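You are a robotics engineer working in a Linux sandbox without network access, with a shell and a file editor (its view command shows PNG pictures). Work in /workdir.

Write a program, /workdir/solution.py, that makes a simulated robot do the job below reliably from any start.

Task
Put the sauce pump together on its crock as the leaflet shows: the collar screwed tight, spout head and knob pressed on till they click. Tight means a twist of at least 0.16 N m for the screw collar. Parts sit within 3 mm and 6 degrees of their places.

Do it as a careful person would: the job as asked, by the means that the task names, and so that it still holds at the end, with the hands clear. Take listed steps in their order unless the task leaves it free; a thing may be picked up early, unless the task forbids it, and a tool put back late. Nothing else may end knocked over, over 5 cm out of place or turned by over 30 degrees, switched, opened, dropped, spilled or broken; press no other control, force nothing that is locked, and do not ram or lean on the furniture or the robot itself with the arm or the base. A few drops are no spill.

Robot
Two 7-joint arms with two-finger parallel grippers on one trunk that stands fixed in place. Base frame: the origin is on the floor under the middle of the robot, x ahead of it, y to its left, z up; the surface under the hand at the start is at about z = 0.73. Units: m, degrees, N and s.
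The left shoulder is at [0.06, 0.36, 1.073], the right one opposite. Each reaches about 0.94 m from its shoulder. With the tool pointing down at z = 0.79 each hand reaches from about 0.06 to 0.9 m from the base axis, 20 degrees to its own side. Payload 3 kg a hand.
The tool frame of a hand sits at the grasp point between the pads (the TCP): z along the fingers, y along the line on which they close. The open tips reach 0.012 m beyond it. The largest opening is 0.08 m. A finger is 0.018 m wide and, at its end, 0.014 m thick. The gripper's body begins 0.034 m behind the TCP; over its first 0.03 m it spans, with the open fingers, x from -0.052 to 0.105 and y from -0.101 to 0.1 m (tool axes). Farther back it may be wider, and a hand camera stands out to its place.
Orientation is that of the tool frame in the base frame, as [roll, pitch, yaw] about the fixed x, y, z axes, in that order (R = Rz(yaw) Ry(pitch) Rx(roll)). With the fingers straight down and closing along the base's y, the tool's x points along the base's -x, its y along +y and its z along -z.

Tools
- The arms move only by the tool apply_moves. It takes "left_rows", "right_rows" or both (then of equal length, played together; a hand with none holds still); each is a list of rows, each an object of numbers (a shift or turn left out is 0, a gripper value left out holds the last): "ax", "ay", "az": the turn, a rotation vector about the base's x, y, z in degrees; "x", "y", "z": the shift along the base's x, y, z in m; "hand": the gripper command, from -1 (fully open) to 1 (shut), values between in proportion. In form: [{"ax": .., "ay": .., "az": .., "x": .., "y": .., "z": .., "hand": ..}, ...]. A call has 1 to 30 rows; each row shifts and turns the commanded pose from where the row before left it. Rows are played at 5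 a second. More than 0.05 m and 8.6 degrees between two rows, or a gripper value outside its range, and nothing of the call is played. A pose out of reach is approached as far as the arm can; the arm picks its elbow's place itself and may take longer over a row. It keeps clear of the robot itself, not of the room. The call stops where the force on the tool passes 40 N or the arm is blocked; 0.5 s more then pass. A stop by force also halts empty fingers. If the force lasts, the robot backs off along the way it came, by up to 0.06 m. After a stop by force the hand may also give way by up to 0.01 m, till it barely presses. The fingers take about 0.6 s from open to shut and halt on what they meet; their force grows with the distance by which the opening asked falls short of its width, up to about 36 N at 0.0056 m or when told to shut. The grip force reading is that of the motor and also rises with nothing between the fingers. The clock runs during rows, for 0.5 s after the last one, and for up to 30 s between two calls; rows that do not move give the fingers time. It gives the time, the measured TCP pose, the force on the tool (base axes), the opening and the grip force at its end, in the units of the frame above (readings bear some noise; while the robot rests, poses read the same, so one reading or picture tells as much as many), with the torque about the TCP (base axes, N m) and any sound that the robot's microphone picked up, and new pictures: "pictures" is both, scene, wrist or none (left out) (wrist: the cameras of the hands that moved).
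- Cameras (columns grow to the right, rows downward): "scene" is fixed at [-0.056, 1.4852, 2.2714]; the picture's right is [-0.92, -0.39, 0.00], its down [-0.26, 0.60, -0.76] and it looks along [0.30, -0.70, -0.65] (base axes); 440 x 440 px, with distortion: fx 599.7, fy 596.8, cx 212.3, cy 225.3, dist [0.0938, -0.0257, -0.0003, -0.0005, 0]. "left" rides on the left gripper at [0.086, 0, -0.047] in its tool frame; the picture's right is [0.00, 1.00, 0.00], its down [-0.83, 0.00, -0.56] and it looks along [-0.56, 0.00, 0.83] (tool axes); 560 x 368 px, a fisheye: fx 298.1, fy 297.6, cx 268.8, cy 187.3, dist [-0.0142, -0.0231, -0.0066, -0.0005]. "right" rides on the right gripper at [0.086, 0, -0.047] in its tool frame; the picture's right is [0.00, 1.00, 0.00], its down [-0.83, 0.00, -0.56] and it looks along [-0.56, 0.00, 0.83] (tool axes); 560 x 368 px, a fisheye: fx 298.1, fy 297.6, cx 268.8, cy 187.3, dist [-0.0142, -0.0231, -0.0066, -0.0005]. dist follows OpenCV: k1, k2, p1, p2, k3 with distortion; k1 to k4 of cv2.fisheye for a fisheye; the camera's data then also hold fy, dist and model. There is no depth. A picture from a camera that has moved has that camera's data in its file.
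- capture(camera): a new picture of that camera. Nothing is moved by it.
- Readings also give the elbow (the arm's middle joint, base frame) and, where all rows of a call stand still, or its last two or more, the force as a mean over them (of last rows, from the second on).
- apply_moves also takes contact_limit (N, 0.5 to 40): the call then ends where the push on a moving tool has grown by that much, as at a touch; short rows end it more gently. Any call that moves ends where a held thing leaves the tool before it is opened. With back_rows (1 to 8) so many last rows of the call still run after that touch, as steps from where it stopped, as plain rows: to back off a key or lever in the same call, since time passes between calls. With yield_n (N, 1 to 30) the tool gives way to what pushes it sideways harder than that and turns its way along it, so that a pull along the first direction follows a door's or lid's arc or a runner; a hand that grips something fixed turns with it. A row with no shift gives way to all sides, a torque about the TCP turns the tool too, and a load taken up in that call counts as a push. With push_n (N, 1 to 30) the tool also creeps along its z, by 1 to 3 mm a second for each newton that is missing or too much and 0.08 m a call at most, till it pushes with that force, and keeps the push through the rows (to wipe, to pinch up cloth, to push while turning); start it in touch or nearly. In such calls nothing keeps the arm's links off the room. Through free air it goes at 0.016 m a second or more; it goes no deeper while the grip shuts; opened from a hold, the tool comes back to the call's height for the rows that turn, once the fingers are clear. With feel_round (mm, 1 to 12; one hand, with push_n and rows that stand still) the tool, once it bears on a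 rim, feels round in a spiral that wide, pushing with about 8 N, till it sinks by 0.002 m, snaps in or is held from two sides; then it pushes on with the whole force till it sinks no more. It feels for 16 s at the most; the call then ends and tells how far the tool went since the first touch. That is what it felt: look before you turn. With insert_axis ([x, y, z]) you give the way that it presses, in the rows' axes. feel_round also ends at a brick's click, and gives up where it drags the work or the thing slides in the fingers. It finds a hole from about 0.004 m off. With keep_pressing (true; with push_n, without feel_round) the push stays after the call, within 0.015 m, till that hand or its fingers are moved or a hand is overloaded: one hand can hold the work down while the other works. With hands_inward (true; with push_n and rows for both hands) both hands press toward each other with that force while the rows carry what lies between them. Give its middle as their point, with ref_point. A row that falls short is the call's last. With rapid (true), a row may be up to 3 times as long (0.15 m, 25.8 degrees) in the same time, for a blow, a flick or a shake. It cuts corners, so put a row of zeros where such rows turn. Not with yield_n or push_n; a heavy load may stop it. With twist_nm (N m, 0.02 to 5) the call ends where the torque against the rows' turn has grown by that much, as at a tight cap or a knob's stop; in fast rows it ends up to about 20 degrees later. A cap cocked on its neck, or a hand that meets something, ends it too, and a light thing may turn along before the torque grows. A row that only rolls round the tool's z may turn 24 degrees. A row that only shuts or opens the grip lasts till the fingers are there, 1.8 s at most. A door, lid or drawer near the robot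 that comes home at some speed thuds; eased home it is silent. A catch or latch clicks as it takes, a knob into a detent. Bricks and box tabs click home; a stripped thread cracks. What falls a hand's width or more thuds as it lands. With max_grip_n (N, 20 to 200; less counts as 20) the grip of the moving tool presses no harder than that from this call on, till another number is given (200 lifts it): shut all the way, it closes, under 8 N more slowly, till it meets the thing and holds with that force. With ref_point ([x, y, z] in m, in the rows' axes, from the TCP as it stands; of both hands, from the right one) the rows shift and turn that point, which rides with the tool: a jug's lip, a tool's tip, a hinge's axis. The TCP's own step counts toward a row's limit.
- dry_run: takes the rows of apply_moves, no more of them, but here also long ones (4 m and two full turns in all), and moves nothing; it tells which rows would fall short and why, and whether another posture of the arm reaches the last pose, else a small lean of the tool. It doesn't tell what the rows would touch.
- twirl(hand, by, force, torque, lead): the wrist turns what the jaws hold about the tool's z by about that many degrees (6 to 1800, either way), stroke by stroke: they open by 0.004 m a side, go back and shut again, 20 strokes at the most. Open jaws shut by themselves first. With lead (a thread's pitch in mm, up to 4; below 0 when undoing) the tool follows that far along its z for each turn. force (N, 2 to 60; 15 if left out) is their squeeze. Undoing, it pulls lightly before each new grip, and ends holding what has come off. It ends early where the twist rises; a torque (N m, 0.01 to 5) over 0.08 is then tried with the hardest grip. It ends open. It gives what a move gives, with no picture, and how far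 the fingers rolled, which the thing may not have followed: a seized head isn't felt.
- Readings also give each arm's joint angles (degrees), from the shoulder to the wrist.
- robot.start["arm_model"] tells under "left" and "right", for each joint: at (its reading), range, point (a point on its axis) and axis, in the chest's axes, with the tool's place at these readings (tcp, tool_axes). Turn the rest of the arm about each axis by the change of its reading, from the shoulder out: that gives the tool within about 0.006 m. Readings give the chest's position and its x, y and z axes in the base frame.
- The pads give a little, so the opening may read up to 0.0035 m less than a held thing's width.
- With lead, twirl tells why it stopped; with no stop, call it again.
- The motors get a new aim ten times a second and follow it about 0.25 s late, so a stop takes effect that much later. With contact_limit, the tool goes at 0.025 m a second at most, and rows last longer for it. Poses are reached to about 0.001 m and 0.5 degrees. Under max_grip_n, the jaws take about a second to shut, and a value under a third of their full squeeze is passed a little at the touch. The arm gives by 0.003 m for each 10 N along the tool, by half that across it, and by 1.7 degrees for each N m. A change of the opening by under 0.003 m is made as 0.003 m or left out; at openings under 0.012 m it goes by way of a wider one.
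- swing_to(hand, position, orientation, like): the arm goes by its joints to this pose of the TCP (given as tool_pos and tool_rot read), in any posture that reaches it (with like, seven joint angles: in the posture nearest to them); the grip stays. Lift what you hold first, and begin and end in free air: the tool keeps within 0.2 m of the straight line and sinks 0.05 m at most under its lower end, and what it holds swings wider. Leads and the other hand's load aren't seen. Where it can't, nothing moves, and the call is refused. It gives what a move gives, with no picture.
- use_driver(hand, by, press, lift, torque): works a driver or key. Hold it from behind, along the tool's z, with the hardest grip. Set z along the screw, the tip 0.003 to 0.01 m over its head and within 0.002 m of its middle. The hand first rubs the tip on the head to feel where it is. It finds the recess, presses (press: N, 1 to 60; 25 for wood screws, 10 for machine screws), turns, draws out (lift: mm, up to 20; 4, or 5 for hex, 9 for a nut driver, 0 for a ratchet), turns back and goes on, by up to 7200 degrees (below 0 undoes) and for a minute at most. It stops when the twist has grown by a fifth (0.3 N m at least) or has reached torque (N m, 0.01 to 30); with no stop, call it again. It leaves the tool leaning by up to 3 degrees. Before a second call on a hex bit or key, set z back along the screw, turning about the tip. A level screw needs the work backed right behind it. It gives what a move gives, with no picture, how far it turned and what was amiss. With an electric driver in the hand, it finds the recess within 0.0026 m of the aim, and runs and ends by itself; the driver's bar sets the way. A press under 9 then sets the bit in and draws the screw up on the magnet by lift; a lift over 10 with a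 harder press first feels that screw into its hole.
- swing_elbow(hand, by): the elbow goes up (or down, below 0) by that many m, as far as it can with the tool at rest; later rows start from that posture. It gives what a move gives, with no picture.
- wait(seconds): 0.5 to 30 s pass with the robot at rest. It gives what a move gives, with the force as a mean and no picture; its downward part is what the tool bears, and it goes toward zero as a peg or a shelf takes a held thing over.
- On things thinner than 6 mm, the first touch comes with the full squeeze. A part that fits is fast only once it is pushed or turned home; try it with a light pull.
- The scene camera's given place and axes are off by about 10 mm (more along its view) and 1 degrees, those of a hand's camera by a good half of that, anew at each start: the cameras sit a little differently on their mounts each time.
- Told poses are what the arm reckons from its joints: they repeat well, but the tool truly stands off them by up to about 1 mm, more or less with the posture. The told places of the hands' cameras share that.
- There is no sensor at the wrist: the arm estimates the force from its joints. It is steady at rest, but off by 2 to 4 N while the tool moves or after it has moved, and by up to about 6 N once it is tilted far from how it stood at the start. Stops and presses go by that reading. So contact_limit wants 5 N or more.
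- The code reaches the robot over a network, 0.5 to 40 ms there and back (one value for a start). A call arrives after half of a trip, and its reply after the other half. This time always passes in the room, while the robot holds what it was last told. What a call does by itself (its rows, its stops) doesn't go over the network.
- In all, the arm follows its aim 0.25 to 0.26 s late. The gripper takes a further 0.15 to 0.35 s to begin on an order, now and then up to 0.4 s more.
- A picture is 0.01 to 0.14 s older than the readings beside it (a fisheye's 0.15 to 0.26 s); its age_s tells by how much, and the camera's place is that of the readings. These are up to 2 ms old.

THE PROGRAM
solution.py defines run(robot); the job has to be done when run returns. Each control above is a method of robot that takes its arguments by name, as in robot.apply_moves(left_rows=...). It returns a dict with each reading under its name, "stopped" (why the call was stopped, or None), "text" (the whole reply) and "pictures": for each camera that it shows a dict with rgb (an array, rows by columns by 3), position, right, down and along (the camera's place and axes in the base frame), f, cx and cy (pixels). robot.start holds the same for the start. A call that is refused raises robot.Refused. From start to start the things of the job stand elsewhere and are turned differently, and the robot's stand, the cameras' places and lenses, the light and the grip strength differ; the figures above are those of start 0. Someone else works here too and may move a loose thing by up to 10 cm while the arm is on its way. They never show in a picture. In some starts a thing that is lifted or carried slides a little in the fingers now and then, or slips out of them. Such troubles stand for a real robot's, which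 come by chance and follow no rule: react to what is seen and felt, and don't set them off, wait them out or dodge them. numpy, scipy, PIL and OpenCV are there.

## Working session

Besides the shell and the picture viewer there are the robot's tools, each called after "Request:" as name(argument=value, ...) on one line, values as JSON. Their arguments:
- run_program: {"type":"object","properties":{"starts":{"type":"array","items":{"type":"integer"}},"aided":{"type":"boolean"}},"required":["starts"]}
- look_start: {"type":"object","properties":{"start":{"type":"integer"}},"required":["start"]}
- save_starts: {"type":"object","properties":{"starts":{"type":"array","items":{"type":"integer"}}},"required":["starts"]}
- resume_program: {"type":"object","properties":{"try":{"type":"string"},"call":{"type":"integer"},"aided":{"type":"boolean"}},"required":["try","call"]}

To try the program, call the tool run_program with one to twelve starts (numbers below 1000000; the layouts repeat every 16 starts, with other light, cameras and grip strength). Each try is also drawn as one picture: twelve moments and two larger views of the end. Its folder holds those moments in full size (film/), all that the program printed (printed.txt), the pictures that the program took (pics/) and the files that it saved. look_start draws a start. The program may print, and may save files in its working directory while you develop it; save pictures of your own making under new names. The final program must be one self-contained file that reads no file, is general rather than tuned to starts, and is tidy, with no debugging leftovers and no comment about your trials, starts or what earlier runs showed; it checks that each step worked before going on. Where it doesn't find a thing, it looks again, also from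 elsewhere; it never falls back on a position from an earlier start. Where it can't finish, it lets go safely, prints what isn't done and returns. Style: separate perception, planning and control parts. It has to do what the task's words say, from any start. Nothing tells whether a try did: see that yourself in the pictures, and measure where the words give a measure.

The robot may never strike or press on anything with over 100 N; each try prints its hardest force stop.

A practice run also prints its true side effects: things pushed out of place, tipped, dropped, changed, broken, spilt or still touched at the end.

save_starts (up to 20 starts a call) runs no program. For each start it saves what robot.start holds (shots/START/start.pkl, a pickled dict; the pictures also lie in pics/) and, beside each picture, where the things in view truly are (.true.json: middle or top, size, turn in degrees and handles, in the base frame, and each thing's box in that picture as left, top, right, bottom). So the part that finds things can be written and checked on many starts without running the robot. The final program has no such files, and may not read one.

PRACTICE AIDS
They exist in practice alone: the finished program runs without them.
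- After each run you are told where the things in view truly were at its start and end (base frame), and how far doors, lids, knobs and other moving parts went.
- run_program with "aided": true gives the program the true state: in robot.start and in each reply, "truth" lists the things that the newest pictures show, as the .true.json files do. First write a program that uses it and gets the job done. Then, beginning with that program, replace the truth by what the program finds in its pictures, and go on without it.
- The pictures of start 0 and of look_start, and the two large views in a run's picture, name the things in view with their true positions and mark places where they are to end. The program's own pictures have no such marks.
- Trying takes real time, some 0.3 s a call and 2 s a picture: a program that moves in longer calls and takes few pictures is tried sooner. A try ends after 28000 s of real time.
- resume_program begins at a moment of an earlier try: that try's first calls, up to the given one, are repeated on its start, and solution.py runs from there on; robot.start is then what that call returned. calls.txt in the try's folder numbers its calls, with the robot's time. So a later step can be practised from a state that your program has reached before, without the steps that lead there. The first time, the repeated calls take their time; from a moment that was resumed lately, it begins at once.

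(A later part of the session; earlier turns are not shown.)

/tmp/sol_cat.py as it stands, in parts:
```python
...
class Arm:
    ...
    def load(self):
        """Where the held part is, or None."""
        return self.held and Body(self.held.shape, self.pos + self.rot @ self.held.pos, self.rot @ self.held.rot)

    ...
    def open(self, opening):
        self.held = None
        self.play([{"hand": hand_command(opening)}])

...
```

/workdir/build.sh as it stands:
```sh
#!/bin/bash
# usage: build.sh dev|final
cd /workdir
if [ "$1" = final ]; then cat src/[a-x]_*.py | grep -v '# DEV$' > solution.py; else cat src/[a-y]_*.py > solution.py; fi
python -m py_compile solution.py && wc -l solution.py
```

```bash
cd /workdir; sed -n 1,330p src/f_ctrl.py
```

```text
# ======================================================================================
# Control
# ======================================================================================

class Setback(Exception):
    """Something went otherwise than planned, perhaps on the way to a pose."""

    def __init__(self, reason, pose=None):
        super().__init__(reason)
        self.pose = pose


class Moved(Setback):
    """A thing isn't where it was."""


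def as_rows(steps):
    return [dict(zip(("x", "y", "z", "ax", "ay", "az"), map(float, step))) for step in steps]


def hand_command(opening):
    return 1 - 2 * min(opening, FULL_OPENING) / FULL_OPENING


class Arm:
    """One arm with its gripper and wrist camera."""
    STRAIGHT = [-20, -38, 0, 153, 0, 65, -20]

    def __init__(self, robot, side):
        self.robot, self.side, self.mount = robot, side, Mount()
        self.held = None    # the part between the fingers, in the tool frame
        self.grip, self.held_width, self.held_looks = None, 0.0, None
        self.sounds = []
        self.read(robot.start)

    def read(self, reply):
        def get(name):
            return np.array(reply[f"{self.side}_{name}"])

        self.pos, self.rot = get("tool_pos"), Rotation.from_euler("xyz", get("tool_rot"), degrees=True).as_matrix()
        self.force, self.torque, self.opening = get("force"), get("ft_torque"), float(get("grip_width"))
        self.joints, self.reply = get("joint angles"), reply
        self.sounds += [line for line in reply.get("text", "").splitlines() if line.startswith("heard")]

    @property
    def pose(self):
        level, about = self.rot @ DOWN, yaw_for_roll(self.side, self.pos, self.joints[6])
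        tilt = np.degrees(np.arctan2(-level[2, 0], level[2, 2]))
        return Pose(self.pos, about + wrap(heading(level[:, 1]) - 90 - about), tilt)

    @property
    def load(self):
        """Where the held part is, or None."""
        return self.held and Body(self.held.shape, self.pos + self.rot @ self.held.pos, self.rot @ self.held.rot)

    @property
    def twisted(self):
        """Whether the elbow has wandered aside, which narrows the reach."""
        return abs(self.joints[2]) > 35

    @property
    def clicked(self):
        return any("snap" in line or "click" in line for line in self.sounds)

    def steps_through(self, poses):
        """The shifts and turns that lead from the present pose through the given ones."""
        return np.array([np.r_[b.pos - a.pos, Rotation.from_matrix(b.rot @ a.rot.T).as_rotvec(degrees=True)]
                         for a, b in zip([self] + poses, poses)])

    def reaches(self, poses):
        """Asks the robot whether the arm could go through at most thirty poses."""
        reply = self.robot.dry_run(**{f"{self.side}_rows": as_rows(self.steps_through(poses))})
        return "fall short" not in reply["text"]

    def play(self, rows, **options):
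        """Plays rows; tells whether they all ran. Raises if the held part is lost on the way."""
        for start in range(0, len(rows), 30):
            self.read(self.robot.apply_moves(**{f"{self.side}_rows": rows[start:start + 30]}, **options))
            if self.held and (self.opening < self.held_width - 0.005 or "left the tool" in str(self.reply["stopped"])):
                trace("SLIP", self.load.pos, self.opening, self.held_width)  # DEV
                name, self.held = self.held.shape.name, None
                raise Setback(f"the {name} slipped out of the fingers")
            if self.reply["stopped"]:
                return False
        return True

    def move(self, goal, step=0.04, via=(), opening=None, **options):
        """Goes to a pose, straight or by way of others; tells whether nothing stopped it."""
        corners = [self.pose, *via, goal]
        steps = self.steps_through([pose for a, b in zip(corners, corners[1:]) for pose in a.toward(b, step)])
        counts = 1 + (np.linalg.norm(steps[:, 3:], axis=1) / 8.5).astype(int)
        rows = as_rows(np.repeat(steps / counts[:, None], counts, axis=0))
        if opening is not None and not self.held:
            rows[0]["hand"] = hand_command(opening)
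        return self.play(rows, **options)

    def go(self, goal, step=0.04, via=(), exact=True, **options):
        """Goes to a pose through what should be free air."""
        for attempt in range(3):
            if not self.move(goal, step, () if attempt else via, **options):
                raise Setback(f"the {self.side} arm was stopped: {self.reply['stopped']}", goal)
            if not exact or np.linalg.norm(self.pos - goal.pos) < 0.003 and abs(self.pose.yaw - goal.yaw) < 2:
                return
        raise Setback(f"the {self.side} arm doesn't reach {goal.pos.round(3)}", goal)

    def straighten(self, goal):
        """Goes to a pose close by, into the posture with the elbow over the arm."""
        angles = Rotation.from_matrix(goal.rot).as_euler("xyz", degrees=True)
        trace("STRAIGHTEN", self.side, self.joints)  # DEV
        with contextlib.suppress(self.robot.Refused):
            self.read(self.robot.swing_to(hand=self.side, position=goal.pos.tolist(), orientation=angles.tolist(),
                                          like=self.STRAIGHT))
        trace("   to", self.joints, self.pos)  # DEV

    def rest(self, rows=2, **options):
        self.play([{"x": 0.0}] * rows, **options)

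    def shut(self, width):
        """Closes the fingers on something that should be this wide."""
        self.play([{"hand": 1.0}])
        if abs(self.opening - width + 0.001) > 0.0035:
            raise Setback(f"the fingers closed to {self.opening:.4f} m instead of {width} m")

    def open(self, opening):
        self.held = None
        self.play([{"hand": hand_command(opening)}])

    def hold(self, body, grip):
        """Notes that the fingers have closed on a part, and how it looks there."""
        self.held, self.grip, self.held_width = in_tool(body, self.pos, self.rot), grip, self.opening
        self.held_looks = portrait(body, self.look())

    def look(self):
        self.rest(pictures="wrist")
        note_view(self)  # DEV
        return View(self.reply["pictures"][self.side], self.mount, self.pos, self.rot, self.opening, self.load)

    def snap(self, depth):
        """Presses down, at most so deep, till something clicks, then eases the push; tells whether it clicked."""
        rest, start, pressed = self.force, self.pos[2], 0.0
        while not self.clicked and pressed < 0.018 and start - self.pos[2] < depth:
            push = self.force - rest
            if push[2] > 30 or np.hypot(*push[:2]) > 12:
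                break
            self.play([{"z": -0.001}])
            pressed += 0.001
        trace("  snap", self.sounds, round(pressed, 3), round(start - self.pos[2], 4), round(depth, 4), rest, self.force)  # DEV
        self.play([{"z": float(pressed - (start - self.pos[2])) / 4}] * 4)
        return self.clicked

    def bear_down(self, push, drawn_in):
        """Takes up a lasting push. The arm bows outward under a push, so it is drawn in by as much."""
        inward = unit((shoulder(self.side) - self.pos) * [1, 1, 0])
        self.play(as_rows(np.outer([0.5, 0.5, 0.0, 0.0, 0.0], drawn_in * inward)), push_n=push, keep_pressing=True)

    def stroke(self, free, most):
        """Turns the gripped collar clockwise, pressing so that the lid doesn't turn along: briskly for the
        free angle, then feeling the twist. Gives the angle turned and whether the collar came tight."""
        press = {"push_n": 22, "keep_pressing": True}
        turned, twists, tight = 7.5 * int(np.clip(free, 0, most) / 7.5), [0.0], False
        self.bear_down(press["push_n"], 0.0018)
        self.play([{"az": -7.5}] * round(turned / 7.5), **press)
        yaws = [true_yaws()]  # DEV
        while turned + 6 <= most and not tight:
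            angle = 3.0 if max(twists) > 0.22 else 6.0
            self.play([{"az": -angle}], **press)
            yaws.append(true_yaws())  # DEV
            turned += angle
            twists.append(self.torque[2])
            tight = sum(twists[-8:]) / 8 > 0.28 or sum(twists[-16:]) / 16 > 0.21
        trace("  stroke", round(free), turned, tight, self.pos[2], " ".join(f"{t * 100:.0f}" for t in twists[1:]))  # DEV
        trace("    yaws collar, lid, crock", *(" ".join(f"{a:.0f}" for a in row) + " |" for row in wrap(np.diff(yaws, axis=0).T)))  # DEV
        self.bear_down(1, -0.0018)
        return turned, tight


class Job:
    """Carries out the leaflet's steps, checking each, and starts a step anew after a setback."""
    STATIONS = ((0.52, 0.24, 15, 10), (0.72, 0.14, 18, 0), (0.66, 0.26, -80, 0),    # x, y, wrist roll, tilt
                (0.76, 0.24, -140, 0), (0.52, 0.0, 38, 10), (0.66, 0.02, 102, 0))
    RETAKES = ((0.0, 0.0, 0, WORK_AREA), (-0.04, 0.04, -22, WORK_AREA), (-0.06, 0.14, -42, WIDE_AREA))
    PROBES = np.array([(0, 0), (0, 0), (1, 0), (-1, 0), (0, 1), (0, -1), (2, 0), (-2, 0)]) * 0.0013
    OVERHEAD = 1.0
    TRIES = 5

    def __init__(self, robot):
        self.arms = {side: Arm(robot, side) for side in SIDES}
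        self.arm = self.arms["right"]
        self.scene = Scene()
        self.planner = Planner(self.scene)
        self.todo = list(STEPS)
        self.relayed, self.placed, self.snapped = set(), set(), set()
        self.room_made = False
        self.handled = None     # the part last touched, which may have fallen over
        self.offered = False    # whether the present step's part has been over the pump
        self.bore = None        # how strongly a part showed in the barrel before it was dropped in

    # ---- getting about

    def rise(self, least=0.0):
        pose = self.arm.pose
        height = max(self.planner.travel_height(pose, self.arm.held), least)
        if pose.pos[2] < height - 0.003:
            self.arm.move(pose.at_height(min(pose.pos[2] + 0.02, height)), step=0.01)
            self.arm.move(pose.at_height(height))

    def travel(self, goal, opening=None, exact=True):
        """Brings the tool over a pose, clear of everything on the way."""
        self.rise()
        arm = self.arm
        goal = self.planner.over(goal, arm.held)
        arm.go(goal, via=self.planner.route(arm.side, arm.pose, goal, arm.held), exact=exact, opening=opening)

    def park(self):
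        aside = Pose(np.array([0.38, 0.48 * SIDES[self.arm.side], 1.08]))
        self.rise(self.OVERHEAD - 0.02)
        self.travel(aside, FULL_OPENING, exact=False)
        if self.arm.twisted and not self.arm.held:
            self.arm.straighten(aside)

    def use(self, side):
        if side != self.arm.side or self.arm.twisted and not self.arm.held:
            self.park()
        self.arm = self.arms[side]
        return self.arm

    @property
    def holder(self):
        return next((arm for arm in self.arms.values() if arm.held), None)

    # ---- looking

    def look_at(self, point, azimuths, distance=CAMERA[0], tilts=(0, 15, -15), sides=None):
        sides = sides or sorted(SIDES, key=lambda side: side != self.arm.side)
        way = self.planner.looking(point, azimuths, sides, distance, tilts)
        if way is None:
            raise Setback(f"no camera gets a view of {point.round(3)}")
        self.use(way[0])
        self.travel(way[1], FULL_OPENING)
        return self.arm.look()

    def overview(self, ahead, aside, swerve):
        """Pictures of the whole table from both cameras."""
        views = []
        for side in sorted(SIDES, key=lambda side: side == self.arm.side):
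            self.use(side)
            for x, y, roll, tilt in self.STATIONS:
                station = np.array([x + ahead, SIDES[side] * (y + aside), self.OVERHEAD])
                self.travel(Pose(station, yaw_for_roll(side, station, roll + swerve), tilt), FULL_OPENING, exact=False)
                views.append(self.arm.look())
        return views

    def survey(self):
        """Finds the pump and the parts still to be fitted, looking again from other places if one is missing."""
        for *offsets, area in self.RETAKES:
            views, held = self.overview(*offsets), self.holder and self.holder.held.shape
            if self.offered and not held and self.scene.find_pump(views) > PRESENT:
                self.confirm(self.todo[0])
            shapes = [step.shape for step in self.todo if step not in self.placed and step.shape is not held]
            complete = self.scene.take_stock(views, shapes, area, self.handled)
            for body in self.scene.bodies(): compare("survey", body)  # DEV
            if complete:
                self.offered = False
                return
        missing = [shape for shape in shapes if shape not in self.scene.loose] + [CROCK]
        raise Setback(f"the {missing[0].name} is nowhere to be seen")

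    def check_loose(self, shape, views):
        """Measures a loose part in the newest picture, and in all of them if they agree."""
        before, others = self.scene.loose[shape], self.scene.bodies(without=shape)
        score, body = measure_resting(before, views[-1:], others)
        compare(f"rest {score:.2f}", body)  # DEV
        if score < PRESENT - 0.05:
            raise Moved(f"the {shape.name} isn't where it was")
        if len(views) > 1 and np.linalg.norm(body.pos - before.pos) < 0.004:
            body = measure_resting(body, views, others)[1]
            compare(f"  both", body)  # DEV
        self.scene.loose[shape] = body.shifted((before.pos - body.pos) * UP)
        return self.scene.loose[shape]

    def check_pump(self, view):
        score = self.scene.measure_pump([view])
        compare(f"pump {score:.2f}", self.scene.pump[-1])  # DEV
        if score < PRESENT:
            raise Moved("the crock isn't where it was")

    def check_held(self, view, doubt=0.001):
        """Measures the held part and takes that over if its underside or its lean has changed beyond doubt."""
        arm = self.arm
        score, body = measure_held(arm.load, arm.held_looks, view)
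        held = in_tool(body, arm.pos, arm.rot)
        slid, swung = held.pos - arm.held.pos, upright_tilt(held) - upright_tilt(arm.held)
        compare(f"  held {score:.2f} d {(slid * 1000).round(1)} swing {swung:.1f} nominal", arm.load)  # DEV
        if score > PRESENT - 0.05 and (abs(slid[0]) > doubt or abs(slid[2]) > 1.5 * doubt or abs(swung) > 1500 * doubt):
            arm.held = held
            compare("  ADOPTED", arm.load)  # DEV

    def read_label(self):
        """Looks at the crock's label from both sides and measures its heading; gives the pictures."""
        views = []
        for aside in (35, -35, 125, -125):
            views.append(self.look_at(self.scene.pump[0].pos, [self.scene.label + aside], 0.18))
            self.check_pump(views[-1])
            label, clarity = find_label(self.scene.pump[0], views, self.scene.loose.values())
            trace("  label", label, round(clarity, 2), truth_label())  # DEV
            if len(views) > 1 and clarity > 0.4:
                self.scene.label = label
                return views
        raise Setback("the crock's label can't be made out")

    def peer(self, shape):
        """Looks straight down the barrel, from the same place each time; tells how strongly a part shows there."""
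        barrel = self.scene.fitted(BARREL)
        sides = sorted(SIDES, key=lambda side: -SIDES[side] * barrel.pos[1])
        view = self.look_at(barrel.at(BARREL.height), range(0, 360, 45), 0.0, [18], sides)
        self.check_pump(view)
        trace("  bore", shape.name, round(float(bore_sign(shape, self.scene.fitted(BARREL), view)), 3))  # DEV
        return bore_sign(shape, self.scene.fitted(BARREL), view)

    def shows_on_pump(self, step):
        """Looks from up to three sides whether the step's part sits on the pump, and if so adds it to the scene."""
        height = TABLE + (step.touch if step.way == "screw" else step.seat)
        body = Body(step.shape, self.scene.fitted(step.guide).pos * [1, 1, 0] + height * UP, turn("z", self.scene.label))
        top, azimuth, views = body.at(step.shape.height), self.arm.pose.yaw + 180, []
        self.rise(top[2] + 0.04)
        for aside in (0, 120, -120):
            views.append(self.look_at(top, [azimuth + aside]))
            if self.scene.note_fitted(body, views, 0.003 + (step.touch - step.seat) * (step.way == "snap")):
```

```bash
cd /workdir; sed -n 331,630p src/f_ctrl.py; cat src/y_dev.py src/z_test.py; cat dev/brief.sh dev/lib.py
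```

```text
                return True
        return False

    def confirm(self, step):
        """Tells whether the step's part has come to its place, and notes that."""
        if self.peer(step.shape) > self.bore + 0.025 if step.way == "drop" else self.shows_on_pump(step):
            self.placed.add(step)
            self.offered, self.handled = False, None
        return step in self.placed

    # ---- taking and putting down

    def bears_out(self, transfer):
        """Asks the robot whether the arm reaches along a transfer; a pose that it doesn't is shunned from now on."""
        arm, planner, body = self.use(transfer.side), self.planner, self.scene.loose[transfer.grip.shape]
        start, poses, held = planner.over(arm.pose), [], None
        for goal in (transfer.grasp, transfer.place):
            way = planner.route(arm.side, start, planner.over(goal, held), held)
            poses += [start, *way[::1 + len(way) // 10], planner.over(goal, held), goal]
            if not arm.reaches(poses):
                trace("  UNREACHED", goal)  # DEV
                planner.shunned.append((arm.side, goal, np.inf))
                return False
            held = in_tool(body, goal.pos, goal.rot)
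            start = planner.over(goal, held)
        return True

    def lower_around(self, grip, body, yaw, tilt):
        """Lowers the open fingers around a part and closes them."""
        grasp = grasp_pose(grip, body, yaw, tilt)
        for height in (headroom(body, grasp) + 0.006, 0.004, 0.0):
            self.arm.go(grasp.shifted(height * UP), step=0.004, contact_limit=9)
        self.arm.shut(grip.width)
        trace("  grip", self.arm.opening, (self.arm.pos - grasp.pos).round(4) * 1000)  # DEV

    def take(self, transfer):
        """Measures a part from two sides, grasps it and lifts it."""
        grip, shape, yaw, tilt = transfer.grip, transfer.grip.shape, transfer.grasp.yaw, transfer.grasp.tilt
        trace("TAKE", shape.name, transfer.side, round(yaw), tilt, round(transfer.cost), transfer.spot and transfer.spot.pos)  # DEV
        arm = self.use(transfer.side)
        views = [self.look_at(self.scene.loose[shape].middle, (yaw + 90, yaw - 90), 0.10, sides=[arm.side])]
        body = self.check_loose(shape, views)
        grasp = grasp_pose(grip, body, yaw, tilt)
        self.travel(grasp, grip.width + GRASP_SLACK)
        arm.go(grasp.shifted((headroom(body, grasp) + 0.025) * UP), step=0.015)
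        views.append(arm.look())
        body, self.handled = self.check_loose(shape, views), shape
        self.lower_around(grip, body, yaw, tilt)
        across = arm.rot[:, 1]
        del self.scene.loose[shape]
        arm.hold(body.shifted(across * np.dot(arm.pos - body.middle, across)), grip)
        self.rise()

    def put_down(self, spot, place):
        """Sets the held part down on a free spot of the table."""
        arm = self.arm
        self.travel(place)
        self.check_held(arm.look())
        pose = holding_pose(arm.held, spot, place.yaw)
        arm.go(pose.shifted(0.025 * UP), step=0.02)
        arm.move(pose.shifted(-0.003 * UP), step=0.002, contact_limit=7)
        self.scene.loose[spot.shape] = spot
        arm.open(arm.grip.width + GRASP_SLACK)
        self.rise()

    def set_aside(self):
        arm = self.use(self.holder.side)
        way = self.planner.setting_aside(arm.side, arm.grip, arm.held)
        if way is None:
            raise Setback(f"there is no free spot for the {arm.held.shape.name}")
        self.put_down(*way)

    def make_room(self):
        """Slides the empty crock a little by its wall, if the job can't well be done where it stands."""
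        way = self.planner.making_room()
        if way:
            side, grasp, shift = way
            arm = self.use(side)
            self.travel(grasp, WALL_GRIP.width + GRASP_SLACK)
            self.check_pump(arm.look())
            self.lower_around(WALL_GRIP, self.scene.pump[0], grasp.yaw, grasp.tilt)
            self.room_made = True
            arm.go(arm.pose.shifted(shift), step=0.003)
            self.scene.pump = [self.scene.pump[0].shifted(shift)]
            arm.open(WALL_GRIP.width + GRASP_SLACK)
            self.rise()
            self.check_pump(arm.look())
        self.room_made = True

    def bring_into_reach(self, step):
        """Moves a part over the table till it can well go onto the pump; gives the way to do that, or None."""
        for _ in range(12):
            transfer = self.planner.transfer(step, self.arm.side, relay=step not in self.relayed)
            if transfer is None or not transfer.spot and (step is not self.todo[0] or self.bears_out(transfer)):
                return transfer
            if transfer.spot and self.bears_out(transfer):
                self.take(transfer)
                self.put_down(transfer.spot, transfer.place)
                self.relayed.add(step)
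        return None

    def fetch(self, step):
        """Takes the step's part. Awkward parts are moved first, while the pump is still low."""
        for later in self.todo[1:] if step is LAST_LOW_STEP else ():
            self.bring_into_reach(later)
        transfer = self.bring_into_reach(step)
        if transfer is None:
            raise Setback(f"there is no clear way to take the {step.shape.name}")
        self.take(transfer)

    # ---- fitting

    def over_pump(self, step, yaw, height, offset=(0.0, 0.0)):
        """The tool pose that holds the part over its guide, with its underside at this height."""
        goal = self.planner.fitting_goal(step, self.arm.held)
        goal = goal.shifted(turn("z", yaw) @ [*offset, TABLE + height - goal.pos[2]])
        return holding_pose(self.arm.held, goal, yaw)

    def sight(self, doubt=0.001):
        view = self.arm.look()
        self.check_held(view, doubt)
        self.check_pump(view)

    def insert(self, step):
        """Lowers the held part into or onto the pump, probing round about if it catches on a rim, and lets go."""
        arm = self.use(self.holder.side)
        _, place = self.planner.fitting(arm.side, step, arm.held)
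        if place is None:
            raise Setback(f"the {arm.side} arm can't bring the {step.shape.name} onto the pump")
        self.travel(place)
        self.offered = True
        self.sight()
        for attempt, offset in enumerate(self.PROBES):
            arm.go(self.over_pump(step, place.yaw, step.entry + 0.012), step=0.01)
            self.sight(0.0 if attempt else 0.001)
            arm.sounds.clear()
            for height in (0.006, 0.002):
                arm.move(self.over_pump(step, place.yaw, step.entry + height, offset), step=0.003, contact_limit=8)
            depth = release_height(step, arm.held)
            goal = self.over_pump(step, place.yaw, depth - (0.0 if step.way == "drop" else 0.003), offset)
            trace("  aim", ((arm.pos - goal.pos) * 1000).round(1))  # DEV
            if arm.pos[2] - goal.pos[2] < 0.02 or arm.move(goal.shifted(0.012 * UP), step=0.004, contact_limit=8):
                arm.move(goal, step=0.002, contact_limit=8)
            height = arm.load.pos[2] - TABLE
            trace("  short", round((height - depth) * 1000, 1), arm.force, bool(arm.reply["stopped"]))  # DEV
            compare("  at", arm.load)  # DEV
            if height < depth + 0.003 and (step.way != "snap" or arm.snap(height - step.seat + 0.004)):
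                self.snapped.add(step)
                arm.open(step.width + 0.010)
                return
            arm.move(arm.pose.at_height(self.over_pump(step, place.yaw, step.entry + 0.012).pos[2]), step=0.01)
        raise Setback(f"the {step.shape.name} doesn't go onto the {step.guide.name}")

    def adjust(self, step, twist):
        """Grips the pump's top part, presses it home if it hasn't clicked yet, and turns it."""
        way = self.planner.turning(step, twist, self.arm.side)
        if way is None:
            raise Setback(f"no arm reaches the {step.shape.name} on the pump")
        side, grasp, twist = way
        trace("ADJUST", step.shape.name, side, grasp, twist)  # DEV
        arm = self.use(side)
        self.travel(grasp, step.width + GRASP_SLACK)
        self.check_pump(arm.look())
        body = self.scene.fitted(step.shape)
        self.lower_around(step, body, grasp.yaw, grasp.tilt)
        if step not in self.snapped:
            arm.sounds.clear()
            if not arm.snap(step.touch - step.seat + 0.004):
                raise Setback(f"the {step.shape.name} doesn't click")
            self.snapped.add(step)
        start = arm.pose
        for share in np.linspace(0, 1, 2 + int(abs(twist) / 45))[1:]:
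            arm.move(grasp_pose(step, body, start.yaw + share * twist, start.tilt).at_height(start.pos[2]))
        arm.open(step.width + 0.010)
        self.rise()

    def align_spout(self, step):
        """Sees to it that the step's part has clicked and that the spout points over the label."""
        for _ in range(5):
            views, head = self.read_label(), self.scene.fitted(HEAD)
            views.append(self.look_at(head.at(0.05), (self.scene.label + 60, self.scene.label - 60)))
            twist = wrap(self.scene.label - self.scene.measure_spout(views))
            compare(f"  twist {twist:.1f}", self.scene.fitted(HEAD))  # DEV
            if abs(twist) < 2.5 and step in self.snapped:
                return
            self.adjust(step, twist)
        raise Setback("the spout doesn't stay over the label")

    def screw(self, step):
        """Screws the collar down stroke by stroke, till it sits on its seat and feels tight."""
        side = self.planner.screwing()
        if side is None:
            raise Setback("no arm reaches the collar from above")
        arm, opening, grip_height, tight = self.use(side), step.width + GRASP_SLACK, None, False
        for _ in range(12):
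            centre = self.scene.fitted(COLLAR).pos
            yaw = max(yaw_for_roll(side, centre, roll) for roll in (-150, 90))
            self.travel(Pose(centre, arm.pose.yaw if tight else yaw), opening)
            collar = self.follow_collar()
            left = collar.pos[2] - TABLE - step.seat
            if tight and left < 0.0015:
                return
            self.travel(Pose(collar.pos, yaw), opening)
            palm_on_rod = Pose(collar.pos, yaw).at_height(TABLE + step.entry - PALM_BEHIND)
            arm.go(palm_on_rod.shifted(0.02 * UP), step=0.015)
            arm.go(palm_on_rod.shifted(0.008 * UP), step=0.004)
            if grip_height is None:
                arm.move(palm_on_rod.shifted(-0.004 * UP), step=0.001, contact_limit=6)
                grip_height = arm.pos[2] + 0.002
            arm.move(palm_on_rod.at_height(grip_height), step=0.002)
            arm.shut(step.width)
            turned, tight = arm.stroke(360 * (left - 0.0003) / THREAD_PITCH, 240)
            collar.pos[2] = max(collar.pos[2] - THREAD_PITCH * turned / 360, TABLE + step.seat)
            arm.open(opening)
        raise Setback("the collar doesn't come tight")

    def follow_collar(self):
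        """Measures the pump anew. The collar's height is reckoned from its turns unless the picture says otherwise."""
        view = self.arm.look()
        self.check_pump(view)
        collar, (height, score) = self.scene.fitted(COLLAR), self.scene.measure_height([view])
        compare(f"  collar {score:.2f} reckoned {(collar.pos[2] - TABLE - 0.112) * 1000:.1f} seen {(height - TABLE - 0.112) * 1000:.1f}", collar)  # DEV
        if score > PRESENT and abs(height - collar.pos[2]) > 0.0016:
            collar.pos[2] = height
        return collar

    # ---- the whole job

    def carry_out(self, step):
        if not self.room_made:
            self.make_room()
        if step not in self.placed:
            if not self.holder:
                if step.shape is HEAD:
                    self.read_label()
                if step.way == "drop":
                    self.bore = self.peer(step.shape)
                self.snapped.discard(step)
                self.fetch(step)
            self.insert(step)
            if not self.confirm(step):
                raise Setback(f"the {step.shape.name} doesn't show on the pump")
        if step.way == "screw":
            self.screw(step)
        elif step.way == "snap":
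            self.align_spout(step)

    def recover(self, setback):
        """Gets clear and takes stock anew. A held part goes back onto the table unless only the scene changed."""
        if getattr(setback, "pose", None):
            self.planner.shunned.append((self.arm.side, setback.pose, 40))
        if not self.arm.held:
            self.arm.open(self.arm.opening + 0.010)
        self.rise(self.OVERHEAD - 0.02)
        self.survey()
        if self.holder and not (isinstance(setback, Moved) and self.holder.grip is self.todo[0]):
            self.set_aside()

    def let_go(self):
        """Leaves a held part on a free spot or, failing that, on whatever is below it."""
        if self.holder and self.attempt(self.set_aside) and self.holder:
            arm = self.use(self.holder.side)
            arm.move(arm.pose.at_height(TABLE + 0.015), step=0.004, contact_limit=8)
        self.arm.open(self.arm.opening + 0.010)

    def attempt(self, action, *arguments):
        """Runs an action; gives what went wrong, if anything."""
        try:
            action(*arguments)
        except (Setback, self.arm.robot.Refused) as setback:
            print("Setback:", setback)
            trace("SETBACK", setback)  # DEV
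            self.arm.robot.capture(camera="scene"); self.arm.robot.capture(camera=self.arm.side); show_truth()  # DEV
            return setback
        return None

    def run(self):
        """Does the steps in order and gets the hands clear; gives the steps that aren't done."""
        setback, setbacks = None, 0
        while self.todo and setbacks < self.TRIES:
            if setback or not self.scene.pump:
                setback = self.attempt(self.recover, setback)
            setback = setback or self.attempt(self.carry_out, self.todo[0])
            setbacks = setbacks + 1 if setback else 0
            if not setback:
                self.todo.pop(0)
        self.attempt(self.let_go)
        self.attempt(self.park)
        return self.todo


def run(robot):
    robot = recorded(robot)  # DEV
    left = Job(robot).run()
    print("Not done: " + ", ".join(step.shape.name for step in left) if left else "The pump is put together.")


import pickle, time
TRUTH, LOG, LAST, FIRST = {}, [], {}, {}
TRUE_NAMES = {'sauce crock': CROCK, 'crock lid': LID, 'pump barrel': BARREL, 'valve ball': BALL, 'pump spring': SPRING, 'pump plunger': PLUNGER, 'screw collar': COLLAR, 'spout head': HEAD, 'push knob': KNOB}
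def trace(*a):
    with open('trace.txt', 'a') as f: print(*a, file=f)
class recorded:
    def __init__(s, robot):
        s.robot, s.start, s.n, s.Refused = robot, robot.start, 0, robot.Refused
        s.note(robot.start)
    def note(s, r):
        names = [t['name'] for t in r.get('truth') or []]
        for t in r.get('truth') or []:
            if t['name'] in TRUE_NAMES:
                sh = TRUE_NAMES[t['name']]
                TRUTH[sh] = t; FIRST.setdefault(sh, t)
            if names.count(t['name']) > 1 or t['name'] in ('tier spacer', 'leaflet'): continue
            p = LAST.get(t['name'])
            if p and np.hypot(*np.subtract(p['centre'], t['centre'])[:2]) > 0.004 and abs(t['foot_top_z'][0] - TABLE) < .003 and abs(p['foot_top_z'][0] - TABLE) < .003:
                trace('   MOVED', t['name'], p['centre'], '->', t['centre'], 'yaw', p['yaw'], t['yaw'], 'call', s.n, 'tcps', r['left_tool_pos'], r['right_tool_pos'])
            LAST[t['name']] = t
        with open('truths.pkl', 'ab') as f:
            pickle.dump((s.n, {k: v for k, v in r.items() if k not in ('pictures', 'arm_model')}), f)
        return r
    def __getattr__(s, name):
        def call(**k):
            r = getattr(s.robot, name)(**k); s.n += 1
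            for l in r['text'].split('\n'):
                if not l.startswith(('time_s', 'left_', 'right_', 'chest')) and 'joints allow' not in l and 'changed by as much' not in l and 'picture' not in l and l.strip():
                    trace(f'   >> call {s.n} t={r.get("time_s")}', l[:160])
            LOG.append(s.n)
            return s.note(r)
        return call
def note_view(arm):
    with open('views.pkl', 'ab') as f:
        pickle.dump(dict(call=len(LOG), arm=arm.side, pic=arm.reply['pictures'][arm.side], pos=arm.pos, rot=arm.rot, width=arm.opening, truth=arm.reply.get('truth'),
                         mount=dict(arm.mount.__dict__), held=arm.held and (arm.held.shape.name, arm.held.pos, arm.held.rot)), f)
def truth_label():
    return TRUTH and wrap(TRUTH[CROCK]['yaw'] - 90)
def true_yaws():
    return [TRUTH[s]['yaw'] if s in TRUTH else 0 for s in (COLLAR, LID, CROCK)]
def compare(tag, body):
    t = TRUTH.get(body.shape)
    if t is None:
        return trace('  ', tag, body.shape.name[:6], body.pos.round(4), f'lean {body.lean:.0f}', f'#{len(LOG)}')
    p = np.array([*t['centre'][:2], t['foot_top_z'][0]]); extra = ''; q = body.middle; q[2] = body.pos[2]
    if body.lies: p, q = np.array(t['centre']), body.middle
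    if body.shape.spout:
        p -= 0.0325 * turn('z', t['yaw'] - 90)[:, 0]; extra = f"spin {wrap(heading(body.rot[:, 0]) - t['yaw'] + 90):.1f}"
    if t['tilt']: extra += f" TILT {t['tilt']}"
    trace('  ', tag, body.shape.name[:6], 'err', ((q - p) * 1000).round(1), extra, f'#{len(LOG)}')
def show_truth():
    for sh, t in TRUTH.items():
        f = FIRST.get(sh)
        if f and (f['centre'] != t['centre'] or t['tilt']): trace('   TRUTH', sh.name, f['centre'], '->', t['centre'], 'tilt', t['tilt'], 'yaw', t['yaw'])
ODD = []

CROCK_SHIFT = 0.075
_first = []
def _hardship(self, step):
    _first.append(self.scene.pump[0].pos)
    return 1000 if np.allclose(_first[0], _first[-1]) else 0
Planner.hardship = _hardship
_insert, _align = Job.insert, Job.align_spout
def _loose_insert(self, step):
    real, Arm.snap = Arm.snap, lambda self, depth: True
    try: _insert(self, step)
    finally: Arm.snap = real
    self.snapped.discard(step)
Job.insert = _loose_insert
def _twisted_align(self, step):
    _align(self, step)
    trace("TEST twist by 20"); self.adjust(step, 20); show_truth()
    _align(self, step)
Job.align_spout = _twisted_align
#!/bin/bash
# short report of runs
for d in "$@"; do echo "== $d"; grep -h "bore\|stroke.*[0-9] [0-9-]* [0-9-]*$\|True 0\|twist\|seated\|snap \|SETB\|MOVED\|ADOPT\|UNRE\|SLIP\|ADJUST\|TRUTH\|short.*True\|TAKE.*\[\|Trace\|stopped\|thud\|crack" $d/trace.txt | grep -v "seated 0.[5-9]. dz -\?0" | cut -c1-${W:-170}; done
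import sys,glob,pickle,time,os
import numpy as np, cv2
ns={'__name__':'sol'}
import types
mod=types.ModuleType('sol'); sys.modules['sol']=mod
src=''.join(open(f).read() for f in sorted(glob.glob('/workdir/src/[a-y]_*.py')))
open('/tmp/sol_cat.py','w').write(src)
exec(compile(src,'/tmp/sol_cat.py','exec'),mod.__dict__)
globals().update({k:v for k,v in mod.__dict__.items() if not k.startswith('__')})
NAMES={'sauce crock':CROCK,'crock lid':LID,'pump barrel':BARREL,'valve ball':BALL,'pump spring':SPRING,'pump plunger':PLUNGER,'screw collar':COLLAR,'spout head':HEAD,'push knob':KNOB}
def true_body(t):
    s=NAMES[t['name']]; p=np.array([*t['centre'][:2],t['foot_top_z'][0]]); R=turn('z',t['yaw']-90)
    if s is HEAD: p-=0.0325*R[:,0]
    return Body(s,p,R)
def rotm(r): return Rotation.from_euler('xyz',r,degrees=True).as_matrix()
def survey(f):
    d=pickle.load(open(f,'rb')); M={'left':Mount(),'right':Mount()}
    V=[View(v['pic'],M[v['arm']],np.array(v['pos']),rotm(v['rot']),v['width']) for v in d['views']]
    T={NAMES[t['name']].name:true_body(t) for t in d['truth'] if t['name'] in NAMES}
    return V,M,T,d
SURV=sorted(glob.glob('/workdir/runs/01[45]_*/survey.pkl'),key=lambda f:int(f.split('start')[1].split('/')[0]))
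def draw(view,bodies,S=1,crop=None,col=(0,0,255),apart=3):
    im=cv2.resize(np.clip(view.rgb,0,255).astype('u1')[...,::-1],None,fx=S,fy=S,interpolation=cv2.INTER_CUBIC)
    m=cv2.resize(view.usable,None,fx=S,fy=S,interpolation=cv2.INTER_NEAREST); e=cv2.morphologyEx(m,cv2.MORPH_GRADIENT,np.ones((2,2)))>0; im[e]=(255,128,0)
    for b in bodies:
        for u in view.edges_of(b,apart,hiders=bodies)[1]:
            x,y=((u+.5)*S).astype(int)
            if 0<=x<im.shape[1] and 0<=y<im.shape[0]: im[y:y+1+(S>2),x:x+1+(S>2)]=col
    if crop is not None:
        x0,y0,x1,y1=[int(c*S) for c in crop]; im=cv2.copyMakeBorder(im,600,600,600,600,0)[y0+600:y1+600,x0+600:x1+600]
    return np.ascontiguousarray(im[::-1,::-1])
def sheet(ims,cols,out='/workdir/view/a.png'):
    ims=list(ims)
    while len(ims)%cols: ims.append(np.zeros_like(ims[0]))
    cv2.imwrite(out,np.vstack([np.hstack(ims[i:i+cols]) for i in range(0,len(ims),cols)]))
BYNAME={s.name:s for s in SHAPES+(CROCK,)}
def stock(f):
    V,M,T,d=survey(f); m,b=pickle.load(open(f.replace('survey.pkl','stock.pkl'),'rb'))
    for k in M: M[k].__dict__.update(m[k])
    for v in V: v.update()
    return V,M,T,{n:Body(BYNAME[n],*x) for n,x in b.items()},d
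def zoom(v,b,bodies,S=4,half=40):
    c=v.project(b.at(b.shape.height/2)); return draw(v,bodies,S,(int(c[0])-half,int(c[1])-half,int(c[0])+half,int(c[1])+half))
def inview(v,b):
    c=v.project(b.at(b.shape.height/2)); return 30<c[0]<530 and 20<c[1]<320 and v.usable[int(c[1]),int(c[0])]

def run_views(folder):
    out=[]
    with open(glob.glob(f'/workdir/runs/{folder}*')[0]+'/views.pkl','rb') as f:
        while True:
            try: d=pickle.load(f)
            except EOFError: break
            out.append(d)
    return out
def mkview(d,load=True):
    m=Mount(); m.__dict__.update(d['mount']); h=d["held"]; return View(d["pic"],m,d["pos"],d["rot"],d["width"],Body(BYNAME[h[0]],d["pos"]+d["rot"]@h[1],d["rot"]@h[2]) if h and load else None)
def truths(d): return {NAMES[t['name']]:t for t in d['truth'] or [] if t['name'] in NAMES}
```

```bash
cd /workdir; ./build.sh dev; ls runs | tail -30 | tr '\n' ' '; echo; grep -h "rest .* ball\|rest .* spring" runs/02[3-6]*/trace.txt | awk '{print $2,$3,$5,$6,$7,$8}' | paste - - - - | head -30; ls runs/026_start112 runs/026_start112/film; cat dev/t48.py
```

```text
1987 solution.py
016_start28 017_start24 017_start28 018_start0 018_start1 018_start6 019_start6 020_start6 021_start1 021_start2 022_start32 022_start36 022_start37 022_start46 023_start19 023_start22 023_start23 023_start32 024_start100 024_start104 024_start105 024_start106 024_start107 024_start108 024_start109 024_start111 025_start107 025_start111 026_start109 026_start112 
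0.64 ball [ 1.2 -0.2 0.	0.71 ball [0.6 0.2 0. ]	0.63 spring [-0.8 -0.8 -0.1] #165	0.63 spring [ 0.2 1.2 -0.5]
0.68 ball [0.9 0.4 0. ]	0.67 ball [ 0.2 1. -0.1]	0.58 spring [-1. 0.2 -0.2] #120	0.56 spring [ 0.1 0.4 -0.3]
0.57 ball [ 0.7 -1. -0.	0.73 ball [ 0.6 0.7 -0.1]	0.74 spring [-0.1 0.6 0.1] #120	0.61 spring [ 0.1 1.3 -0.5]
0.48 ball [-0.1 -0.5 -0.1] #91	0.83 ball [-0.2 0. 0. ]	0.71 spring [-0.4 -0.7 0.1] #119	0.58 spring [-1.4 -2.2 -0.1] #122
0.65 ball [-0.2 -0.6 0.1] #87	0.63 ball [0.1 0.1 0.1] #90	0.74 spring [-0.4 -0.9 -0. ]	0.60 spring [-0.1 -0.3 -0.9] #118
0.45 ball [-4.2 2.9 0.1] #90	0.70 ball [-0.5 0.1 0.1] #93	0.70 spring [-0.7 -0.2 0. ]	0.70 spring [-0.7 -0.7 0.2] #121
0.44 ball [-4.1 -1.9 0. ]	0.64 ball [-0.3 1. 0. ]	0.51 spring [ 0.2 0.3 -0.2]	0.51 spring [ 0.9 0.8 -0.5]
0.51 ball [ 0.2 -4.4 0.	0.57 ball [ 0.2 -0.6 0.	0.53 spring [ 0.6 -0.3 -0.	0.60 spring [ 0.5 -0.7 0.
0.61 ball [ 0.1 -0.2 0.1]	0.51 ball [ 0.3 -0.6 0.1]	0.66 spring [-0.1 -0.4 -0.2] #121	0.64 spring [-0.6 -0.5 -0.4] #124
0.68 ball [-0.6 -0.4 0.1] #87	0.57 ball [ 0.1 -1. -0.	0.61 spring [ 0.3 -0.1 -0.3]	0.61 spring [ 0.7 1.1 -0.7]
0.43 ball [1. 1.2 0. ]	0.65 ball [-0.1 1.7 -0.1] #94	0.67 spring [-0.2 -0.7 0.2] #120	0.60 spring [ 0.1 -0.4 -0.3]
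0.61 ball [ 0.4 -1.3 0.	0.46 ball [-2.6 -2.7 0. ]	0.63 spring [ 0.9 -0.6 -0.1]	0.65 spring [ 0.6 -0.9 -0.5]
0.47 ball [ 0.1 -0.8 0.	0.59 ball [ 0.9 -0.2 0.1]	0.63 spring [ 1. -0.9 -0.1]	0.69 spring [ 0.6 -0.3 -0.4]
0.41 spring [-0.9 -2.1 -0.5] TILT	0.52 spring [ 0.5 -0.2 -0.8]	0.29 ball [-4.1 -2.6 0. ]	0.28 ball [-0.4 -4.1 0. ]
0.37 ball [-0.4 1.1 0. ]	0.59 ball [-0. 1.6 -0.1] #189	0.53 spring [-0.1 -0.2 -0.2] #215	0.52 spring [ 0.3 0.9 -0.6]
0.34 ball [-3.6 0.3 0.1] #104	0.35 ball [-2.3 -3.6 0. ]	0.37 ball [ 2.1 -3.8 0.	0.82 ball [0.6 0.4 0.1] #187
0.60 spring [ 0.3 -0.4 -0.	0.57 spring [-1. -1.7 -0.1] #217		
runs/026_start112:
calls.txt
film
film.png
pics
printed.txt
solution.py
trace.txt
truths.pkl
views.pkl

runs/026_start112/film:
00_0s.png
01_41s.png
02_111s.png
03_156s.png
04_211s.png
05_318s.png
06_491s.png
07_715s.png
08_936s.png
09_1074s.png
10_1309s.png
11_1470s.png
from lib import *
ims=[]
for run,calls in (('026_start112',(104,144,184,187)),('026_start109',(103,144,186,189))):
    for d in run_views(run):
        if d['call'] in calls:
            v=mkview(d); b=true_body(truths(d)[BALL]); c=v.project(b.middle); cr=(int(c[0])-30,int(c[1])-30,int(c[0])+30,int(c[1])+30)
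            ims+=[draw(v,[],3,cr),draw(v,[b],3,cr)]; print(d['call'],c.round(),round(np.linalg.norm(v.eye-b.middle),3),round(match(b,[v])[0],2),round(quality(b,[v]),2),colouring(b,[v]).round(2),round(v.faint,2))
sheet(ims,8)
```

```bash
cd /workdir; python - <<'EOF'
import json,glob
f=sorted(glob.glob('shots/0/**/*scene*.true.json',recursive=True))
print(f)
d=json.load(open(f[0]))
d=d if isinstance(d,list) else d.get('things',d)
for t in d: print({k:v for k,v in t.items() if k!='box'})
EOF
```

```text
['shots/0/pics/000_scene.true.json']
{'name': 'sauce crock', 'centre': [0.723, -0.07, 0.782], 'size': [0.106, 0.106, 0.105], 'yaw': -4.0, 'tilt': 0, 'foot_top_z': [0.73, 0.835]}
{'name': 'crock lid', 'centre': [0.763, 0.222, 0.744], 'size': [0.108, 0.108, 0.028], 'yaw': 38.0, 'tilt': 0, 'foot_top_z': [0.73, 0.758]}
{'name': 'pump barrel', 'centre': [0.66, 0.057, 0.794], 'size': [0.039, 0.039, 0.127], 'yaw': -87.0, 'tilt': 0, 'foot_top_z': [0.73, 0.857]}
{'name': 'valve ball', 'centre': [0.863, -0.159, 0.739], 'size': [0.018, 0.018, 0.018], 'yaw': 121.0, 'tilt': 0, 'foot_top_z': [0.73, 0.748]}
{'name': 'pump spring', 'centre': [0.53, -0.123, 0.76], 'size': [0.025, 0.025, 0.06], 'yaw': 54.0, 'tilt': 0, 'foot_top_z': [0.73, 0.79]}
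{'name': 'pump plunger', 'centre': [0.582, -0.047, 0.774], 'size': [0.026, 0.026, 0.088], 'yaw': 165.0, 'tilt': 0, 'foot_top_z': [0.73, 0.818]}
{'name': 'screw collar', 'centre': [0.624, 0.195, 0.747], 'size': [0.051, 0.051, 0.035], 'yaw': -126.0, 'tilt': 0, 'foot_top_z': [0.73, 0.765]}
{'name': 'spout head', 'centre': [0.555, 0.079, 0.747], 'size': [0.034, 0.099, 0.035], 'yaw': -118.0, 'tilt': 0, 'foot_top_z': [0.73, 0.765]}
{'name': 'push knob', 'centre': [0.764, 0.104, 0.74], 'size': [0.04, 0.04, 0.02], 'yaw': -103.0, 'tilt': 0, 'foot_top_z': [0.73, 0.75]}
{'name': 'large tier', 'centre': [0.61, -0.347, 0.743], 'size': [0.11, 0.11, 0.027], 'yaw': -90.0, 'tilt': 0, 'foot_top_z': [0.73, 0.757]}
{'name': 'small parts board', 'centre': [0.6, -0.137, 0.742], 'size': [0.11, 0.048, 0.024], 'yaw': -90.0, 'tilt': 0, 'foot_top_z': [0.73, 0.754]}
{'name': 'tier spacer', 'centre': [0.59, -0.477, 0.738], 'size': [0.044, 0.044, 0.016], 'yaw': -90.0, 'tilt': 0, 'foot_top_z': [0.73, 0.746]}
{'name': 'fountain basin', 'centre': [0.78, -0.332, 0.745], 'size': [0.161, 0.161, 0.03], 'yaw': -90.0, 'tilt': 0, 'foot_top_z': [0.73, 0.76]}
{'name': 'crank grip', 'centre': [0.65, 0.375, 0.752], 'size': [0.025, 0.025, 0.045], 'yaw': -90.0, 'tilt': 0, 'foot_top_z': [0.73, 0.775]}
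{'name': 'tier spacer', 'centre': [0.59, -0.557, 0.738], 'size': [0.044, 0.044, 0.016], 'yaw': -90.0, 'tilt': 0, 'foot_top_z': [0.73, 0.746]}
{'name': 'fountain base', 'centre': [0.74, -0.517, 0.772], 'size': [0.14, 0.14, 0.084], 'yaw': -90.0, 'tilt': 0, 'foot_top_z': [0.73, 0.814]}
```

```bash
cd /workdir/dev; rm -f ../view/a.png; python t48.py; grep -n "SLIP\|SETB\|TRUTH\|thud" ../runs/026_start112/trace.txt | head -20 | cut -c1-200
```

```text
104 [265.  72.] 0.231 0.32 0.24 [0.01 0.05] 0.17
144 [266.  72.] 0.232 0.23 0.27 [0.01 0.07] 0.18
184 [265.  73.] 0.232 0.19 0.17 [0.01 0.08] 0.17
187 [271. 197.] 0.128 0.77 0.39 [ 0.11 -0.43] 0.17
103 [272. 139.] 0.244 0.26 0.34 [0.03 0.02] 0.2
144 [272. 139.] 0.244 0.23 0.26 [0.02 0.05] 0.2
186 [271. 139.] 0.242 0.31 0.29 [0.02 0.08] 0.2
189 [275. 224.] 0.128 0.34 0.28 [ 0.04 -0.1 ] 0.18
62:SETBACK the ball isn't where it was
65:   TRUTH crock [0.723, -0.07, 0.782] -> [0.658, -0.032, 0.782] tilt 0 yaw -3.0
66:   TRUTH lid [0.763, 0.221, 0.744] -> [0.658, -0.032, 0.842] tilt 0 yaw 9.0
67:   TRUTH barrel [0.66, 0.057, 0.794] -> [0.658, -0.033, 0.809] tilt 0 yaw -93.0
89:SETBACK the ball isn't where it was
92:   TRUTH crock [0.723, -0.07, 0.782] -> [0.658, -0.032, 0.782] tilt 0 yaw -3.0
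93:   TRUTH lid [0.763, 0.221, 0.744] -> [0.658, -0.032, 0.842] tilt 0 yaw 9.0
94:   TRUTH barrel [0.66, 0.057, 0.794] -> [0.658, -0.033, 0.809] tilt 0 yaw -93.0
125:   >> call 202 t=429.3 heard: thud
140:SLIP [ 0.52916885 -0.12271152  0.88452254] 0.0 0.0244
141:SETBACK the spring slipped out of the fingers
144:   TRUTH crock [0.723, -0.07, 0.782] -> [0.658, -0.032, 0.782] tilt 0 yaw -3.0
145:   TRUTH lid [0.763, 0.221, 0.744] -> [0.658, -0.032, 0.842] tilt 0 yaw 9.0
146:   TRUTH barrel [0.66, 0.057, 0.794] -> [0.658, -0.033, 0.809] tilt 0 yaw -94.0
147:   TRUTH ball [0.863, -0.16, 0.739] -> [0.658, -0.033, 0.758] tilt 4 yaw 175.0
148:   TRUTH spring [0.53, -0.123, 0.76] -> [0.563, -0.146, 0.748] tilt 80 yaw 59.0
190:SETBACK the spring is nowhere to be seen
193:   TRUTH crock [0.723, -0.07, 0.782] -> [0.658, -0.032, 0.782] tilt 0 yaw -3.0
194:   TRUTH lid [0.763, 0.221, 0.744] -> [0.658, -0.032, 0.842] tilt 0 yaw 9.0
195:   TRUTH barrel [0.66, 0.057, 0.794] -> [0.658, -0.033, 0.809] tilt 0 yaw -94.0
```

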